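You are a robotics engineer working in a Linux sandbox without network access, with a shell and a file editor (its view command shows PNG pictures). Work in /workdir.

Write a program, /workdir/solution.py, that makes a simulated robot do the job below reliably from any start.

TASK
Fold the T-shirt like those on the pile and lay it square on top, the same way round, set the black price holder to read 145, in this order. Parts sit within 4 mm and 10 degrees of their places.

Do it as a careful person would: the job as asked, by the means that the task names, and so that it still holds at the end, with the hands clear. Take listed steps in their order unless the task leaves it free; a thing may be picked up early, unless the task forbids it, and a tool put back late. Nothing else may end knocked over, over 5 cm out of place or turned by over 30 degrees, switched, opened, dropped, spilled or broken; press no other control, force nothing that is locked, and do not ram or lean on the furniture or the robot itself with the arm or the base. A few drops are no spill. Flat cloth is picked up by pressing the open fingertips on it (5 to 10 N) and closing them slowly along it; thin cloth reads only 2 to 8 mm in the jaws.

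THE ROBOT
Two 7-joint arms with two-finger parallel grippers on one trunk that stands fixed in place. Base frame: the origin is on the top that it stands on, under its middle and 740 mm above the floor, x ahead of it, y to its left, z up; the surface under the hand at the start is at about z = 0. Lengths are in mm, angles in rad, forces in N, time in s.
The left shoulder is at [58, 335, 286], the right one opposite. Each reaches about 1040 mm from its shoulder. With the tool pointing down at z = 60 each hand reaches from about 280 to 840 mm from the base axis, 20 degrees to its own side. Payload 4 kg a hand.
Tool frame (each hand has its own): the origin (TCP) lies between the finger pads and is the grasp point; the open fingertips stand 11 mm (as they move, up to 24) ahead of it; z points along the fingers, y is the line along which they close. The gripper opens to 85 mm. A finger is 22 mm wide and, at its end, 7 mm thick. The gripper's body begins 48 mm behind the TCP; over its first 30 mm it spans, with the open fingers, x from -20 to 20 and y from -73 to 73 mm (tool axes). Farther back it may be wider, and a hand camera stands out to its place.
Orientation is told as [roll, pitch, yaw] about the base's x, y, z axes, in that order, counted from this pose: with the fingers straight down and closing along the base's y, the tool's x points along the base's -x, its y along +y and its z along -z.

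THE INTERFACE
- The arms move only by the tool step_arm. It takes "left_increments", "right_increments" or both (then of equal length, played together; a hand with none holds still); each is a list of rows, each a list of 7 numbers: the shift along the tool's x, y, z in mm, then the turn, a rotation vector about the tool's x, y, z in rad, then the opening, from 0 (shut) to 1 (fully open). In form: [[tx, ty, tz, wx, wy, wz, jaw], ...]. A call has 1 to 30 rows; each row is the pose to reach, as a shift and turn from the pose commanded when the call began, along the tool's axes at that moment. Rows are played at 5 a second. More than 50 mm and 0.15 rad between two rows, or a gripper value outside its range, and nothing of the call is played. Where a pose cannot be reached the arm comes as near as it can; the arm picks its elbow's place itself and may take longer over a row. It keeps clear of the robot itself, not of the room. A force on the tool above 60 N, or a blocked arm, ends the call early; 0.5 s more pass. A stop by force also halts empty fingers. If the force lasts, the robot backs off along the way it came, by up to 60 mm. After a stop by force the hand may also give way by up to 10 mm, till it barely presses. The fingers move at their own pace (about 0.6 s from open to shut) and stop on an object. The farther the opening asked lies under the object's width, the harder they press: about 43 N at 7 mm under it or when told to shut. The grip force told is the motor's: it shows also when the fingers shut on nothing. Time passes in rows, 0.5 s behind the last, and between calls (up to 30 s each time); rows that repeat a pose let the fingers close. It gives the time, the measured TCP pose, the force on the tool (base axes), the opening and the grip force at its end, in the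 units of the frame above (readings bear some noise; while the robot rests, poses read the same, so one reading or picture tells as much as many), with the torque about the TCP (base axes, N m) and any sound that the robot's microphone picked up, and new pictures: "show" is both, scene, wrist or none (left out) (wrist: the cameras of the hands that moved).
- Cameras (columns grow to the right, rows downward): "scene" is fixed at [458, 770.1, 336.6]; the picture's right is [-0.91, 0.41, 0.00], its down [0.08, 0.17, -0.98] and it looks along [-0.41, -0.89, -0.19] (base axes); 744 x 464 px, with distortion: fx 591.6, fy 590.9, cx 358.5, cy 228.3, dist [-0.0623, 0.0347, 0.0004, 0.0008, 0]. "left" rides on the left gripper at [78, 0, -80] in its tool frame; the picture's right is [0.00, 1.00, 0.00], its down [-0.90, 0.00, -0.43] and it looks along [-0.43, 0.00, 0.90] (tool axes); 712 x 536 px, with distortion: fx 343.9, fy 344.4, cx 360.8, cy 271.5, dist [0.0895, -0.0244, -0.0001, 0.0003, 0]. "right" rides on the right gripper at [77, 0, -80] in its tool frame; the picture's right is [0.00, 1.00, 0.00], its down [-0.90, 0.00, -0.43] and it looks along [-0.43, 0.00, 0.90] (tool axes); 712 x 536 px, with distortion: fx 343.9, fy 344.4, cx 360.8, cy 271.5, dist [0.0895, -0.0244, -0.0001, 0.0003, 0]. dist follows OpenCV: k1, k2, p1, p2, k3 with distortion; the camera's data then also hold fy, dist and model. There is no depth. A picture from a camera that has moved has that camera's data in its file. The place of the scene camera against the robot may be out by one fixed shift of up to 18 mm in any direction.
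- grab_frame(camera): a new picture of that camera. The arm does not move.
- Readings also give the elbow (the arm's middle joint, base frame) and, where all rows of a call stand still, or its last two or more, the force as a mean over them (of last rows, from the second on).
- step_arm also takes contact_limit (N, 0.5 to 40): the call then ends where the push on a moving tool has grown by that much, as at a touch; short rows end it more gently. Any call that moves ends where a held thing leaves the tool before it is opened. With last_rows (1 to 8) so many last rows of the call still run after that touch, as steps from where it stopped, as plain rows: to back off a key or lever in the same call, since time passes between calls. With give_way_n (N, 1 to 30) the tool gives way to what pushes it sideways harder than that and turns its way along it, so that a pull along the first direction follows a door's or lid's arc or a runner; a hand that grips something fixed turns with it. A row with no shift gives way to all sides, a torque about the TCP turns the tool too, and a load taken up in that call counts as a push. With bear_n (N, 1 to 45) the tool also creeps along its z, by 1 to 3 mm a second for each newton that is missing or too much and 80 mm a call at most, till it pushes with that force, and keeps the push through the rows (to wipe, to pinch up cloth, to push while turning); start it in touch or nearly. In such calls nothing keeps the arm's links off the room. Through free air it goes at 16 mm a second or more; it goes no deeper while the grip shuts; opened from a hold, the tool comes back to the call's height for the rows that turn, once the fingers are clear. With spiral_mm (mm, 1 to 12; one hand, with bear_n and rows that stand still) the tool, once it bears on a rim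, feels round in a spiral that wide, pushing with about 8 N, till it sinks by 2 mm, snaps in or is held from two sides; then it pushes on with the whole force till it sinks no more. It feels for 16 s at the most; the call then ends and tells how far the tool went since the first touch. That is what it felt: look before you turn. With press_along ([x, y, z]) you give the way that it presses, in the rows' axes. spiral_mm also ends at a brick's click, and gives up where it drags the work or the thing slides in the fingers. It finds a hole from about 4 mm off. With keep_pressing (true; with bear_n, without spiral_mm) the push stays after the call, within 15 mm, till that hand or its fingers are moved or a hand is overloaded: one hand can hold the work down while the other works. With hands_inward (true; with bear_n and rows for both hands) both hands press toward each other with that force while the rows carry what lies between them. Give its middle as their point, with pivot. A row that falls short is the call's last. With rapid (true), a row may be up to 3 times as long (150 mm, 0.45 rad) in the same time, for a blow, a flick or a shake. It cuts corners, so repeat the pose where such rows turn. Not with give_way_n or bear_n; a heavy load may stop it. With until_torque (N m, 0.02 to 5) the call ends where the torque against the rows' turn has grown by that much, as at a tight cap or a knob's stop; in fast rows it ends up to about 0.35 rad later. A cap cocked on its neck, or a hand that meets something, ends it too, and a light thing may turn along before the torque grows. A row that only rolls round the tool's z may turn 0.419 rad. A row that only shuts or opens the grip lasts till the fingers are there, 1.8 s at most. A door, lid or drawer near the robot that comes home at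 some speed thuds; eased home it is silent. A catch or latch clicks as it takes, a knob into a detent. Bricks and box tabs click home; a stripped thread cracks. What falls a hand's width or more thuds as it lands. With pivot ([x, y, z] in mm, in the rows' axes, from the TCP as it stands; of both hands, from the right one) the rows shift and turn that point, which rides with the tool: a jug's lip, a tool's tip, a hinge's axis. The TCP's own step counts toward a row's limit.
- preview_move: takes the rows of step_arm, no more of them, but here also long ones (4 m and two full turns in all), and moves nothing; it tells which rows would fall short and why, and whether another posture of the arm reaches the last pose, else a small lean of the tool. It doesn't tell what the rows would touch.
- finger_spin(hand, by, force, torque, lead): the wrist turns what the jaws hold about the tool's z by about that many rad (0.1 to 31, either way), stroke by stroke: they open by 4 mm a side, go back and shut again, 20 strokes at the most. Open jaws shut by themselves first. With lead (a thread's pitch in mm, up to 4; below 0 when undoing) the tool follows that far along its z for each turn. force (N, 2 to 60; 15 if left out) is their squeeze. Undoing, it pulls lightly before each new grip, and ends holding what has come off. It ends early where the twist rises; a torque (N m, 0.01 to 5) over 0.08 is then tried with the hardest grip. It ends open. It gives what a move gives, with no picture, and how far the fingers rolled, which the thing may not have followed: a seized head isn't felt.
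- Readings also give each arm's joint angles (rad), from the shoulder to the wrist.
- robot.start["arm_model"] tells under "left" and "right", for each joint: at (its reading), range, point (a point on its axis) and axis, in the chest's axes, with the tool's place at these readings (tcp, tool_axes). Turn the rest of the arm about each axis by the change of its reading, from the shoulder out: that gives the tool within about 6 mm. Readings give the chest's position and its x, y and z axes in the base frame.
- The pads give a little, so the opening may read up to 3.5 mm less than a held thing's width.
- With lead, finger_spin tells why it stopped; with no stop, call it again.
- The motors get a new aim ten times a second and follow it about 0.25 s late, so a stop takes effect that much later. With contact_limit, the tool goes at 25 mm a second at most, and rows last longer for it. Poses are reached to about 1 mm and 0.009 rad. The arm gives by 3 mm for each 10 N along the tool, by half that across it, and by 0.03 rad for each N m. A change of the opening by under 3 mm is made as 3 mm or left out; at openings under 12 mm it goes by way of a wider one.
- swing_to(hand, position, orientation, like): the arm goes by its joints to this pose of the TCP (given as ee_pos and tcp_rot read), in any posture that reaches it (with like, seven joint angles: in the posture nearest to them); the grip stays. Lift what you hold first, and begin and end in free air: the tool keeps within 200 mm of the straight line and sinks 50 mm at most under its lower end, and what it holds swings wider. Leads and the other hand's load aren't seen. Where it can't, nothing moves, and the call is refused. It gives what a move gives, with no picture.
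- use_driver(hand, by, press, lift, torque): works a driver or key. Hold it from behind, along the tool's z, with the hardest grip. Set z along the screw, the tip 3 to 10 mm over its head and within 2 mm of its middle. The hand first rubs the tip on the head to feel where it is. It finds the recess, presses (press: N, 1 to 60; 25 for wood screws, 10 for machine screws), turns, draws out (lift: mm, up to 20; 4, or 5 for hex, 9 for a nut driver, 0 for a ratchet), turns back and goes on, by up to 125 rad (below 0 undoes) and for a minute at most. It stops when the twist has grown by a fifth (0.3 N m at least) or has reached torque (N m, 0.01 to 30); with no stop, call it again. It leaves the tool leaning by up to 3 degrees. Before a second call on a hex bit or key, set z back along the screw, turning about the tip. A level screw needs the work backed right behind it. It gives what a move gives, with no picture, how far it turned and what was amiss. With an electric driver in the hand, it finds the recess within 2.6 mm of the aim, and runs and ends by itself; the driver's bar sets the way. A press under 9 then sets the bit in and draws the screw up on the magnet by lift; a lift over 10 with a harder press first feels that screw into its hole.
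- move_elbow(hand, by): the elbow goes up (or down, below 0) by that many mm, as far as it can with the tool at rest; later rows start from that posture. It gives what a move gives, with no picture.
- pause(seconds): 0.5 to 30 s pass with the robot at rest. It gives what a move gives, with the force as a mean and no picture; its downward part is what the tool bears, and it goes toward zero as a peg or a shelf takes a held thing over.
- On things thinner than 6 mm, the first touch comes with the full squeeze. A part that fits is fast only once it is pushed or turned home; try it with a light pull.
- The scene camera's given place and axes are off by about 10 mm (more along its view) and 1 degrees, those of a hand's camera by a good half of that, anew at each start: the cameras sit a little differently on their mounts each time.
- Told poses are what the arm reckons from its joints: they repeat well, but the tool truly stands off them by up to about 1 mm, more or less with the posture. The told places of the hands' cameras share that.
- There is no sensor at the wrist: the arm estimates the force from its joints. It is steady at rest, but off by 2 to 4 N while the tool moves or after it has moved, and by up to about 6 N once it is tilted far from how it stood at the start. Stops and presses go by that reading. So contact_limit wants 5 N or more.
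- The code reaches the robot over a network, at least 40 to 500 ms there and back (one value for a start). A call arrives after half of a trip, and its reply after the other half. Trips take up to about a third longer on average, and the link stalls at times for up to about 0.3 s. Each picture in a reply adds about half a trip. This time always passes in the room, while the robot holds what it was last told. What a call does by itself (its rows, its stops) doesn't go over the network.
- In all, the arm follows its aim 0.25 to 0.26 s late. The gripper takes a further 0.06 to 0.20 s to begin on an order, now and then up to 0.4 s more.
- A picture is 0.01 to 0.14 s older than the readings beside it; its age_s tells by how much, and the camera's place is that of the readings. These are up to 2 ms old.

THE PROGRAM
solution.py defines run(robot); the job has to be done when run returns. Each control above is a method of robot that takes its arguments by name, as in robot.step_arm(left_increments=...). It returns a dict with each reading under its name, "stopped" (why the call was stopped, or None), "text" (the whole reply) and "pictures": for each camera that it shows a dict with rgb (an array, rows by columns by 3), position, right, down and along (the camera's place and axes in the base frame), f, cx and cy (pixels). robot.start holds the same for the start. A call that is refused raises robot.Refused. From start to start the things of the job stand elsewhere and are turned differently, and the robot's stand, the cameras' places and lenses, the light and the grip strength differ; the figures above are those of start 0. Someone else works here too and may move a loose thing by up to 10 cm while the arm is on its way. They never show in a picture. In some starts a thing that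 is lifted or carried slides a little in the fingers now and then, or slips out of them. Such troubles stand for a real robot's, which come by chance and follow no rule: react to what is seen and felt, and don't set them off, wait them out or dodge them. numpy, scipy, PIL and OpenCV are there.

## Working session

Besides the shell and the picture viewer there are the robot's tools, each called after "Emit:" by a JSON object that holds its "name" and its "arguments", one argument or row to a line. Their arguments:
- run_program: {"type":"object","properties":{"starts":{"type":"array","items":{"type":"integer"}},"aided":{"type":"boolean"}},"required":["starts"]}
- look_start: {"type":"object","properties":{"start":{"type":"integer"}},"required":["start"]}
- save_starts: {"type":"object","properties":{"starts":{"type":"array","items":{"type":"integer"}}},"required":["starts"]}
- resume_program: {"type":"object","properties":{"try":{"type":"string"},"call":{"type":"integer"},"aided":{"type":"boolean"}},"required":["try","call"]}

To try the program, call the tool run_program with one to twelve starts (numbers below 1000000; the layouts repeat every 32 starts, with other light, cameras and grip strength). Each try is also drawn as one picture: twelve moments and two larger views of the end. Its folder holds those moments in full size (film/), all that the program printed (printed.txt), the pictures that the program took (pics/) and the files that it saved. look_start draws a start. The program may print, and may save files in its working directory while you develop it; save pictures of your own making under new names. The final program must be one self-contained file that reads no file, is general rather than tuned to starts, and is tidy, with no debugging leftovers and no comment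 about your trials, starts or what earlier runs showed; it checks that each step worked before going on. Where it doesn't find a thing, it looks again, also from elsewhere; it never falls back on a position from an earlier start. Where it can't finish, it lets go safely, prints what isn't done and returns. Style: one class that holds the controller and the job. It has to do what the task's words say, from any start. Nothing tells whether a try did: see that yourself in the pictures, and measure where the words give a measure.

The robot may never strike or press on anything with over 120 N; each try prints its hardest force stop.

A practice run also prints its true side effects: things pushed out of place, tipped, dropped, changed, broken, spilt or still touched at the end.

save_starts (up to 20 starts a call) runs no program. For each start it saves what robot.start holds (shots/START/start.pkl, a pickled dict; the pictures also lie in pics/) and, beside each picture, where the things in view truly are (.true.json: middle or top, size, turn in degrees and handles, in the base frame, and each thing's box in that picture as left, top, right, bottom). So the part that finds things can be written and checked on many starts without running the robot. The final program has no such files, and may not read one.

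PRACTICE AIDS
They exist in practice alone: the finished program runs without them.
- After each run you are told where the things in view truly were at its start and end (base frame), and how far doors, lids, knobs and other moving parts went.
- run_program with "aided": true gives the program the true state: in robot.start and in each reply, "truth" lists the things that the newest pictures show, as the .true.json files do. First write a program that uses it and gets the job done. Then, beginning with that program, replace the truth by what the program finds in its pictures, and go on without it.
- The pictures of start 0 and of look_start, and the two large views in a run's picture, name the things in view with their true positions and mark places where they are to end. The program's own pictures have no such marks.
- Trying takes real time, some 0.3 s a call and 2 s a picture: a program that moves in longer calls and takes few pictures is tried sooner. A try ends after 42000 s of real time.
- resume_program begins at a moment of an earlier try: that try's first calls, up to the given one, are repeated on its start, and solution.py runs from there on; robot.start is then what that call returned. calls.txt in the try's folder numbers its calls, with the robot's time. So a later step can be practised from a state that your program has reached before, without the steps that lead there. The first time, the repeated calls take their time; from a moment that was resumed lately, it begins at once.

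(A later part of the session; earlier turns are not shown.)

```bash
cd /workdir && ls dev | head -80 && wc -l dev/job.py && cat dev/exp.py && cat dev/build.py && cat solution.py
```

```text
__pycache__
bot.py
build.py
cal.py
dry.py
e1.py
e2.py
ed.py
exp.py
exp031.py
exp_whole.py
faces.pkl
fallen_index.pkl
holders.pkl
job.py
job_c5.py
job_c6.py
job_c7.py
job_c8.py
job_c9.py
job_m1.py
job_m7.py
kin.py
log.txt
map0.pkl
map1.pkl
map10.pkl
map11.pkl
map12.pkl
map13.pkl
map14.pkl
map15.pkl
map16.pkl
map17.pkl
map19.pkl
map2.pkl
map21.pkl
map24.pkl
map3.pkl
map4.pkl
map5.pkl
map6.pkl
map7.pkl
map8.pkl
map9.pkl
mkmaps.py
plotlay.py
rig.py
see.py
seg.py
strips.py
stub.py
t1.py
t10.py
t11.py
t12.py
t13.py
t14.py
t15.py
t16.py
t17.py
t18.py
t19.py
t2.py
t20.py
t21.py
t22.py
t23.py
t24.py
t25.py
t26.py
t27.py
t28.py
t29.py
t3.py
t30.py
t31.py
t32.py
t33.py
t34.py
1496 dev/job.py
from rig import *
class Run(Dev):
    drops=0
    def fold_shirt(s): return True
    def put_tile(s,hand,pose,seat):
        r=np.random.default_rng(start_no()); which=r.integers(3); s.drops+=1
        if s.drops-1==which:
            a,e=s.pose(hand),s.beside(pose,seat,0,0,80); u=r.choice([0,.3,.6,1.]); p=a+u*(e-a)-[0,0,20,0,0,0]
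            s.move({hand:p}); s.move({hand:np.r_[p+r.normal(size=6)*[6,6,0,.1,.05,.05],.14]},{hand:np.r_[e,.14]}); s.grip([hand],0.); log('DROPPED',u)
        return Dev.put_tile(s,hand,pose,seat)
    def set_price(s):
        r=Dev.set_price(s); log('PRICE',r,s.n,int(time.time()-s.t0)); return r
def run(robot):
    Run(robot).run()
"""job.py without its development hooks -> solution.py"""
import re,sys
s=open('/workdir/dev/job.py').read()
s=s.replace('def note(*a):\n    pass\n\n\n','')
s=re.sub(r'\n *note\(.*','',s)
assert 'note(' not in s
compile(s,'solution.py','exec'); open(sys.argv[1] if len(sys.argv)>1 else '/workdir/solution.py','w').write(s)
import sys, importlib
sys.path.insert(0,'/workdir/dev')
def run(robot):
    import exp
    exp.run(robot)
```

```bash
cd /workdir && sed -n 1,420p dev/job.py
```

```text
"""Folds a T-shirt onto its pile, then sets a price holder to 145."""
import itertools

import cv2
import numpy as np
from scipy.spatial.transform import Rotation

HANDS = ("left", "right")
OTHER = {"left": "right", "right": "left"}
SIDE = {"left": 1.0, "right": -1.0}
UP = np.array([0.0, 0.0, 1.0])
ALL_ROUND = np.arange(4) * np.pi / 2

# The arm, in mm. The hand is a set of balls: place from the shut fingertips in tool axes, and radius.
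TIP = 24.0
UPPER_ARM, FOREARM, WRIST = 420.8, 314.4, 309.5
HAND_BALLS = np.array([[0, 0, -275, 46], [0, 0, -215, 46], [0, 0, -160, 46], [0, 0, -115, 40],
                       [78, 28, -115, 24], [78, -28, -115, 24], [0, 44, -88, 24], [0, -44, -88, 24], [0, 28, -48, 17], [0, -28, -48, 17],
                       [0, 20, -14, 12], [0, -20, -14, 12]], float)
RADII = np.r_[np.full(9, 50.0), HAND_BALLS[:, 3]]
CAMERA, SIGHT = np.array([78.0, 0.0, -104.0]), np.array([-0.28, 0.0, 0.96])
SURVEY = {"left": [[380, 200, 380, -1.57, 0, 0], [350, 130, 300, -0.6, -0.1, 0.3], [430, 100, 340, 0, 0, 0],
                   [400, 100, 300, 0.8, 0.35, 0], [350, 120, 380, 1.57, 0, -0.1]],
          "right": [[330, -330, 400, -1.57, 0, 0.15], [330, -400, 300, -0.6, -0.1, -0.3], [430, -480, 340, 0, 0, 0],
                    [400, -420, 300, 0.8, 0.35, 0], [380, -400, 380, 1.57, 0, 0]]}
CELL = 2.0
GRID = np.stack(np.meshgrid(np.arange(-80, 780, CELL), np.arange(-820, 820, CELL), indexing="ij"), -1)

# Half of the flat shirt's outline, from the middle of its hem; half the sides of a folded one, and the pile's top.
HALF_SHIRT = np.array([[0, 153], [250, 153], [260, 190], [340, 235], [385, 135], [408, 65], [392, 0]], float)
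SHIRT = np.r_[HALF_SHIRT, HALF_SHIRT[-2::-1] * [1, -1]]
NECKLINE = (0, 24, 50, 100), (402, 405, 413, 388)
FOLDED, PILE_TOP = np.array([114.5, 94.5]), 66.0
# The least shares of the sleeves, shoulders, collar and body that have to lie in place before folding.
FLAT = np.array([0.05, 0.05, 0.5, 0.5, 0.9, 0.86])
# The side creases' distance from the middle, and how far from the cross fold the packet is held.
CREASE, CLAMP = 86.0, 68.0
PILE_GRID = np.stack(np.meshgrid(np.arange(-160, 160.0), np.arange(-150, 150.0), indexing="ij"), -1)

PRICE = "145"
# The digits' strokes, in half millimetres from the upper left of a tile's front.
STROKES = {"1": [(25, 14), (33, 8), (33, 54)],
           "4": [(37, 54), (37, 8), (29, 8), (19, 44), (41, 44)],
           "5": [(39, 8), (22, 8), (22, 27), (30, 23), (39, 26), (39, 48), (35, 54), (25, 54), (21, 43)]}
PITCH, SLOT_DEPTH, BOARD_TOP, TILE_HEIGHT, TILE_GRIP = 48.0, 16.0, 6.0, 58.0, 26.0
SOUNDINGS = [(along, aside) for aside in (0, 2.2, -2.2) for along in (0, 2.5, -2.5, 5, -5)] + [(7.5, 0), (-7.5, 0)]


def unit(v):
    v = np.asarray(v, float)
    return v / np.maximum(np.linalg.norm(v, axis=-1, keepdims=True), 1e-9)


def bearing(v):
    return np.arctan2(v[..., 1], v[..., 0])


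def heading(angle):
    return np.stack([np.cos(angle), np.sin(angle)], -1)


def across(v):
    return np.stack([-v[..., 1], v[..., 0]], -1)


def wrap(angle):
    return (angle + np.pi) % (2 * np.pi) - np.pi


def axes(pose):
    """Tool axes (as columns) of poses [x, y, z, yaw, lean, side lean].

    x, y, z is the point between the shut fingertips and yaw the side on which the camera
    stands. The fingers point down, leaning toward the camera's side and to the left of it.
    """
    pose = np.asarray(pose, float)
    flat = pose.reshape(-1, pose.shape[-1])
    zero = np.zeros(len(flat))
    turn = Rotation.from_rotvec(np.c_[zero, zero, flat[:, 3]]) * Rotation.from_rotvec(np.c_[flat[:, 5], -flat[:, 4], zero])
    return (turn.as_matrix() * [1, -1, -1]).reshape(pose.shape[:-1] + (3, 3))


def as_pose(tip, turn, about):
    """The pose with these tool axes whose yaw lies nearest to about."""
    z = turn[:, 2]
    lean = unit(z[:2]) * np.arccos(np.clip(-z[2], -1, 1))
    yaw = about + wrap(bearing(Rotation.from_rotvec([-lean[1], lean[0], 0]).apply(turn[:, 0])) - about)
    return np.r_[tip, yaw, lean @ heading(yaw), lean @ heading(yaw + np.pi / 2)]


def frames(places):
    """Axes (as columns) of things at places [x, y, z, yaw, pitch, roll]."""
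    return Rotation.from_euler("ZYX", np.array(places)[..., 3:6]).as_matrix()


def raised(flat, z):
    return np.concatenate([flat, np.broadcast_to(z, flat.shape[:-1])[..., None]], -1)


def placed(points, place):
    """Flat points of a thing at [x, y, turn], in the base frame."""
    points = np.asarray(points, float)
    return place[:2] + points[..., :1] * heading(place[2]) + points[..., 1:2] * across(heading(place[2]))


def local(points, place):
    off = np.asarray(points, float)[..., :2] - place[:2]
    return np.stack([off @ heading(place[2]), off @ across(heading(place[2]))], -1)


def is_blue(rgb):
    r, g, b = np.moveaxis(rgb.astype(np.float32), -1, 0)
    return (b > 1.25 * r + 4) & (g > 1.15 * r + 2) & (b < 1.75 * g + 4) & (g < 1.3 * b)


def patches(mask, least):
    """The mask's patches of at least so many square mm, filled, the largest first."""
    outlines = cv2.findContours(cv2.morphologyEx(mask.astype(np.uint8), cv2.MORPH_OPEN, np.ones((3, 3))), cv2.RETR_EXTERNAL, cv2.CHAIN_APPROX_NONE)[0]
    outlines = sorted((o for o in outlines if cv2.contourArea(o) * CELL ** 2 > least), key=cv2.contourArea, reverse=True)
    return [cv2.drawContours(np.zeros(mask.shape, np.uint8), [o], 0, 1, -1) > 0 for o in outlines]


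def blue_patches(rgb, least):
    """1 on the blue cloth in a picture or map, its print included, else 0."""
    blue = cv2.morphologyEx(is_blue(rgb).astype(np.uint8), cv2.MORPH_CLOSE, np.ones((7, 7)))
    return sum(patches(blue, least), np.zeros(blue.shape, np.float32))


def blurred(image, sigma):
    return cv2.GaussianBlur(image.astype(np.float32), (0, 0), sigma)


def median_of(maps, unseen):
    """The median of maps that hold nan where they show nothing."""
    stack = np.sort(maps, 0)
    count = np.isfinite(stack).sum(0, keepdims=True)
    middle = np.take_along_axis(stack, np.maximum(count - 1, 0) // 2, 0) + np.take_along_axis(stack, count // 2, 0)
    return np.where(count, middle / 2, unseen)[0]


def ring(hx, hy, z, x=0.0):
    corners = np.array([[x - hx, -hy, z], [x + hx, -hy, z], [x + hx, hy, z], [x - hx, hy, z]], float)
    return np.stack([corners, np.roll(corners, -1, 0)], 1)


# Edges of the holder and of a tile, from the middle of their tops. A digit reads along x and faces -y.
HOLDER = np.concatenate([ring(78, 25, -23), ring(78, 25, -23), ring(75, 16, -18), ring(72, 10.5, 0)]
                        + [ring(19.6, 4.2, 0, x) for x in (-PITCH, 0, PITCH)])
TILE = np.concatenate([ring(18, 3, 0), ring(18, 3, 0), np.stack([ring(18, 3, 0)[:, 0], ring(18, 3, -38)[:, 0]], 1)])


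def joined(*wishes):
    return {hand: [wish for part in wishes for wish in part[hand]] for hand in wishes[0]}


def aim(point, z, turn=0.0, lean=(0.0, 0.0), free=(0.3, 0.6, 0.5)):
    """A wish for the planner: the fingertips' place, the turn of the yaw since the wish before, the
    lean in base axes, and how freely (rad) yaw, lean and side lean may differ from these."""
    return np.r_[point[:2], z, turn, lean, free]


def note(*a):
    pass


class Job:
    def __init__(self, robot):
        self.robot = robot
        self.now = robot.start
        chest = np.array(robot.start["chest position"], float)
        model = robot.start["arm_model"]
        self.shoulder = {h: chest + [*model[h]["point"][0][:2], model[h]["point"][1][2]] for h in HANDS}
        self.jaw = {h: 1.0 for h in HANDS}
        self.mount = {h: np.zeros(6) for h in HANDS}
        self.boxes = {"foot": (chest[0] - 40, chest[1], 0.0, 95, 65, 130), "pole": (chest[0] - 100, chest[1], 0.0, 110, 30, 700)}
        self.wall = 2000.0

    # ------------------------------------------------------------------ moving

    def call(self, control, **arguments):
        reply = getattr(self.robot, control)(**arguments)
        if "left_ee_pos" in reply:
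            self.now = reply
        return reply

    def tool(self, hand):
        turn = Rotation.from_euler("xyz", self.now[hand + "_tcp_rot"]).as_matrix() * [-1, 1, -1]
        return np.array(self.now[hand + "_ee_pos"], float), turn

    def pose(self, hand):
        tcp, turn = self.tool(hand)
        joints = self.now[hand + "_joint angles"]
        about = -SIDE[hand] * (joints[0] + joints[2] * np.cos(joints[1]) + joints[6] + joints[4] * np.cos(joints[5]))
        return as_pose(tcp + TIP * turn[:, 2], turn, about)

    def gap(self, hand):
        return self.now[hand + "_finger_gap"]

    def rows(self, hand, track):
        tcp, turn = self.tool(hand)
        goal = axes(track)
        shift = (track[:, :3] - TIP * goal[:, :, 2] - tcp) @ turn
        return np.c_[shift, Rotation.from_matrix(turn.T @ goal).as_rotvec(), track[:, 6]].tolist()

    def move(self, *ways, speed=210.0, **options):
        """Moves through ways, each a dict from hand to pose, with the opening as a seventh number."""
        hands = [h for h in HANDS if any(h in way for way in ways)]
        at = {h: np.r_[self.pose(h), self.jaw[h]] for h in hands}
        track = {h: [] for h in hands}
        for way in ways:
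            goal = {h: np.r_[way.get(h, ()), at[h][len(way.get(h, ())):]] for h in hands}
            count = 1
            for h in hands:
                change = goal[h] - at[h]
                turn = abs(change[3]) + np.linalg.norm(change[4:6])
                count = max(count, int(np.ceil(5 * max(np.linalg.norm(change[:3]) / speed, turn / 0.62))))
            for h in hands:
                track[h].extend(np.linspace(at[h], goal[h], count + 1)[1:])
            at = goal
        for first in range(0, len(track[hands[0]]), 30):
            part = {h: np.array(track[h][first:first + 30]) for h in hands}
            reply = self.call("step_arm", **{h + "_increments": self.rows(h, part[h]) for h in hands}, **options)
            self.jaw.update({h: part[h][-1, 6] for h in hands})
            if reply["stopped"] or "out of reach" in reply["text"]:
                return False
        return True

    def grip(self, hands, opening, **options):
        return self.move({h: np.r_[self.pose(h), opening] for h in hands}, **options)

    # ------------------------------------------------------------------ planning

    def posture(self, hand, poses):
        """Elbow, wrist and tool axes with the elbow up, and how far the arm is stretched, bent and rolled."""
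        turn = axes(poses)
        shoulder = self.shoulder[hand]
        wrist = poses[..., :3] - (WRIST + TIP) * turn[..., 2]
        span = np.linalg.norm(wrist - shoulder, axis=-1, keepdims=True)
        along = (wrist - shoulder) / span
        part = np.minimum((span ** 2 + UPPER_ARM ** 2 - FOREARM ** 2) / (2 * span), UPPER_ARM - 1)
        elbow = shoulder + along * part + unit(UP - along * along[..., 2:]) * np.sqrt(UPPER_ARM ** 2 - part ** 2)
        forearm = np.einsum("...i,...ij->...j", unit(wrist - elbow), turn)
        about = poses[..., 3] - bearing(wrist - shoulder)
        roll = about + wrap(bearing(forearm) - about)
        return elbow, wrist, turn, span[..., 0], np.arccos(np.clip(forearm[..., 2], -1, 1)), roll

    def strain(self, poses):
        """By how much (mm) both arms' poses leave their reach or come too near to anything; zero is good."""
        found, balls = [], {}
        boxes = np.array(list(self.boxes.values()), float)
        for hand in HANDS:
            elbow, wrist, turn, span, bend, roll = self.posture(hand, poses[hand])
            shoulder, elbow, wrist = self.shoulder[hand], elbow[..., None, :], wrist[..., None, :]
            tool = poses[hand][..., None, :3] + np.einsum("...ij,kj->...ki", turn, HAND_BALLS[:, :3])
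            balls[hand] = np.concatenate([shoulder + (elbow - shoulder) * np.linspace(0, 1, 5)[:, None],
                                          elbow + (wrist - elbow) * np.linspace(0.25, 1, 4)[:, None], tool], -2)
            found.append(np.stack([262 - span, span - 712, 200 * (bend - 1.93), 200 * (0.25 - bend), 200 * (abs(roll) - 2.7),
                                   150 - np.linalg.norm(wrist[..., 0, :2] - shoulder[:2], axis=-1)], -1))
            found.append((HAND_BALLS[:, 3] + 6 - tool[..., 2])[..., :-2])
            found.append((balls[hand][..., 0] + RADII + 18 - self.wall)[..., 8:])
            for column in self.shoulder.values():
                off = tool - column
                off[..., 2] = np.maximum(off[..., 2], 0)
                found.append(HAND_BALLS[:, 3] + 66 - np.linalg.norm(off, axis=-1))
            off = tool[..., None, :2] - boxes[:, :2]
            out = np.stack([abs((off * heading(boxes[:, 2])).sum(-1)) - boxes[:, 3],
                            abs((off * across(heading(boxes[:, 2]))).sum(-1)) - boxes[:, 4], tool[..., 2:] - boxes[:, 5]], -1)
            distance = np.linalg.norm(np.maximum(out, 0), axis=-1) + np.minimum(out.max(-1), 0)
            found.append(HAND_BALLS[:, 3] + 8 - distance.min(-1))
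        apart = np.linalg.norm(balls["left"][..., None, :] - balls["right"][..., None, :, :], axis=-1) - RADII - RADII[:, None]
        found.append(25 - apart.min(-1))
        return np.maximum(np.concatenate(found, -1), 0)

    def strain_of(self, hand, poses):
        """The worst strain in each of one hand's poses, with the other hand where it is."""
        return self.strain({hand: poses, OTHER[hand]: np.broadcast_to(self.pose(OTHER[hand]), poses.shape)}).max(-1)

    def lean_to_reach(self, hand, points):
        """The least lean, straight from or to the shoulder, that brings each point within the arm's reach."""
        off, tilt = points[:, :3] - self.shoulder[hand], np.linspace(-1.3, 1.3, 27)[:, None]
        out = np.linalg.norm(off[:, :2], axis=1) - (WRIST + TIP) * np.sin(tilt)
        span = np.hypot(out, off[:, 2] + (WRIST + TIP) * np.cos(tilt))
        return unit(off[:, :2]) * tilt[(20 * abs(tilt) + np.max([0 * out, 265 - span, span - 710, 150 - out], 0)).argmin(0)]

    def plan(self, wishes, yaws=None):
        """Chooses the tool orientations for lists of wishes (see aim), one list a hand.

        A hand in yaws starts afresh at its first wish, with that yaw or the opposite one; any other goes on
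        from where it is. Returns the cost, the worst strain and the ways.
        """
        yaws = yaws or {}
        hands = list(wishes)
        wish = np.array([wishes[h] for h in hands], float)
        here = {h: self.pose(h) for h in HANDS}
        starts = []
        for hand, first in zip(hands, wish[:, 0]):
            ahead = bearing(first[:3] - self.shoulder[hand])
            options = [here[hand][3]]
            if hand in yaws:
                options = ahead + wrap(2 * (yaws[hand] - ahead)) / 2 + np.array([-np.pi, 0, np.pi])
                options = options[np.argsort(abs(options + wish[hands.index(hand), :, 3].sum() / 2 - ahead))[:2]]
            starts.append(options)

        def poses_of(x, start):
            change = x.reshape(len(x), len(hands), -1, 3) * wish[..., 6:]
            yaw = np.array(start)[:, None] + np.cumsum(wish[..., 3] + change[..., 0], -1)
            lean = np.stack([(wish[..., 4:6] * heading(yaw)).sum(-1), (wish[..., 4:6] * across(heading(yaw))).sum(-1)], -1)
            place = np.broadcast_to(wish[..., :3], yaw.shape + (3,))
            return np.concatenate([place, yaw[..., None], lean + change[..., 1:]], -1)

        def residuals(x, start):
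            ways = poses_of(x, start)
            poses = {}
            for hand in HANDS:
                way = ways[:, hands.index(hand)] if hand in hands else np.broadcast_to(here[hand], ways[:, 0].shape)
                before = way[:, :1] if hand in yaws else np.broadcast_to(here[hand], way[:, :1].shape)
                poses[hand] = np.concatenate([way, (way + np.concatenate([before, way[:, :-1]], 1)) / 2], 1)
            smooth = np.diff(ways[..., 4:], axis=2).reshape(len(x), -1)
            return np.c_[x, smooth, self.strain(poses).reshape(len(x), -1) / 3]

        best, reaching = None, np.array([self.lean_to_reach(h, points) for h, points in zip(hands, wish)])
        for start in itertools.product(*starts):
            facing = heading(np.array(start)[:, None] + np.cumsum(wish[..., 3], -1))
            x = np.stack([0 * facing[..., 0], (reaching * facing).sum(-1), (reaching * across(facing)).sum(-1)], -1)
            x = np.clip(x / wish[..., 6:], -2, 2).ravel()
            for _ in range(30):
                r = residuals(x + np.r_[np.zeros((1, len(x))), 1e-3 * np.eye(len(x))], start)
                slope = (r[1:] - r[0]) / 1e-3
                steps = np.array([np.linalg.solve(slope @ slope.T + damping * np.eye(len(x)), slope @ r[0]) for damping in (0, 10, 100, 1e3, 1e4)])
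                steps /= np.maximum(1, 2.5 * abs(steps * wish[..., 6:].ravel()).max(1, keepdims=True))
                trials = x - np.concatenate([steps, 0.3 * steps, 0.1 * steps, 0 * steps[:1]])
                costs = (residuals(trials, start) ** 2).sum(1)
                x = trials[costs.argmin()]
                if costs.min() > 0.997 * costs[-1] - 0.01:
                    break
            if best is None or costs.min() < best[0]:
                worst = 3 * residuals(x[None], start)[0, len(x) + 2 * wish[:, 1:, 0].size:].max()
                best = costs.min(), worst, [dict(zip(hands, way)) for way in poses_of(x[None], start)[0].swapaxes(0, 1)]
        return best

    def swing(self, hand, pose):
        """Goes by the joints to a pose, into the posture with the elbow up."""
        elbow, wrist, turn, _, bend, roll = self.posture(hand, pose)
        upper, forearm = unit(elbow - self.shoulder[hand]), unit(wrist - elbow)
        normal = unit(np.cross(upper, forearm))
        outward = heading(bearing(wrist - self.shoulder[hand]))
        like = [-SIDE[hand] * bearing(outward), np.arctan2(upper[:2] @ outward, upper[2]), 0, np.arccos(upper @ forearm),
                SIDE[hand] * np.arctan2(turn[:, 2] @ normal, turn[:, 2] @ np.cross(normal, forearm)), bend, -SIDE[hand] * roll]
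        try:
            self.call("swing_to", hand=hand, position=(pose[:3] - TIP * turn[:, 2]).tolist(), like=[float(q) for q in like],
                      orientation=Rotation.from_matrix(turn * [-1, 1, -1]).as_euler("xyz").tolist())
        except self.robot.Refused:
            return False
        return True

    def travel(self, goal):
        """Takes the hands to poses through free air and leaves their elbows up. Tells whether they got there."""
        here = {h: self.pose(h) for h in HANDS}
        there = {h: goal.get(h, here[h])[:6] for h in HANDS}
        routes = [[there]] + [[{**here, h: there[h]}, there] for h in HANDS]
        for first, second in (HANDS, HANDS[::-1]):
            aside = np.r_[self.shoulder[first][:2] + [330, SIDE[first] * 60], 330, (here[first][3] + there[first][3]) / 2, 0, 0]
            routes.append([{first: aside, second: here[second]}, {first: aside, second: there[second]}, there])

        def cost(route):
            track = {h: np.concatenate([np.linspace(a[h], b[h], 9) for a, b in zip([here] + route, route)]) for h in HANDS}
            strain = self.strain(track)
            return (strain - np.maximum(strain[0], strain[-1])).max() + 2 * len(route)

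        above = {h: there[h] + [0, 0, max(0, 170 - there[h][2]), 0, 0, 0] for h in HANDS}
        routes += [[{h: above[h] if way[h] is there[h] else way[h] for h in HANDS} for way in route] + [there] for route in routes]
        route = min(routes, key=cost)
        if not self.move(*[{h: np.r_[way[h], goal.get(h, here[h])[6:]] for h in HANDS} for way in route]):
            for hand in goal:
                self.swing(hand, there[hand])
        for hand in goal:
            if np.linalg.norm(self.posture(hand, self.pose(hand))[0] - self.now[hand + "_elbow"]) > 70:
                self.swing(hand, there[hand])
        return all(np.linalg.norm(self.pose(h)[:3] - there[h][:3]) + 100 * abs(axes(self.pose(h)) - axes(there[h])).max() < 10 for h in goal)

    # ------------------------------------------------------------------ cloth

    def holds(self, hands):
        return all(self.jaw[h] == 0 and 1.4 < self.gap(h) < 12 for h in hands)

    def pinch(self, way, opening):
        """Presses the open fingertips on cloth at the poses in way and shuts them slowly."""
        near = {h: np.r_[p[:3] - 8 * axes(p)[:, 2], p[3:6], opening] for h, p in way.items()}
        self.move({h: p + [0, 0, 22, 0, 0, 0, 0] for h, p in near.items()}, near)
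        self.move(*[{h: self.pose(h) for h in way}] * 8, bear_n=8)
        self.move(*[{h: np.r_[self.pose(h), share * opening] for h in way} for share in (0.75, 0.5, 0.25, 0, 0)], bear_n=8)

    def plan_pick(self, grips, onward, z=0.0):
        """Plans pinches at grips (for each hand, a point and the way into the cloth) and the wishes after them."""
        wishes = {h: [aim(point, z + 80), aim(point, z, free=(0.05, 0.6, 0.05)), *onward[h]] for h, (point, inward) in grips.items()}
        return self.plan(wishes, {h: bearing(inward) + np.pi / 2 for h, (_, inward) in grips.items()})

    def pick(self, grips, onward, opening=0.4, z=0.0):
        """Pinches the cloth at grips, a little farther in where the jaws come up empty. Lets go of anything thick."""
        plan = self.plan_pick(grips, onward, z)
        note("pick", plan)
        if plan[1] > 30:
            return False
        hover, down = plan[2][:2]
        self.travel({h: np.r_[pose, opening] for h, pose in hover.items()})
        for deeper in (0, 9, 20):
            empty = [h for h in grips if not self.holds([h])]
            if empty:
                if deeper:
                    self.move({h: np.r_[hover[h], opening] for h in empty})
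                self.pinch({h: down[h] + np.r_[deeper * grips[h][1], 0, 0, 0, 0] for h in empty}, opening)
            thick = [h for h in empty if self.gap(h) >= 12]
            if thick:
                self.grip(thick, max(opening, *(self.gap(h) / 85 + 0.1 for h in thick)))
                self.move({h: hover[h] for h in thick})
                return False
        return self.holds(grips)

    def carry(self, wishes, **options):
        plan = self.plan(wishes)
```

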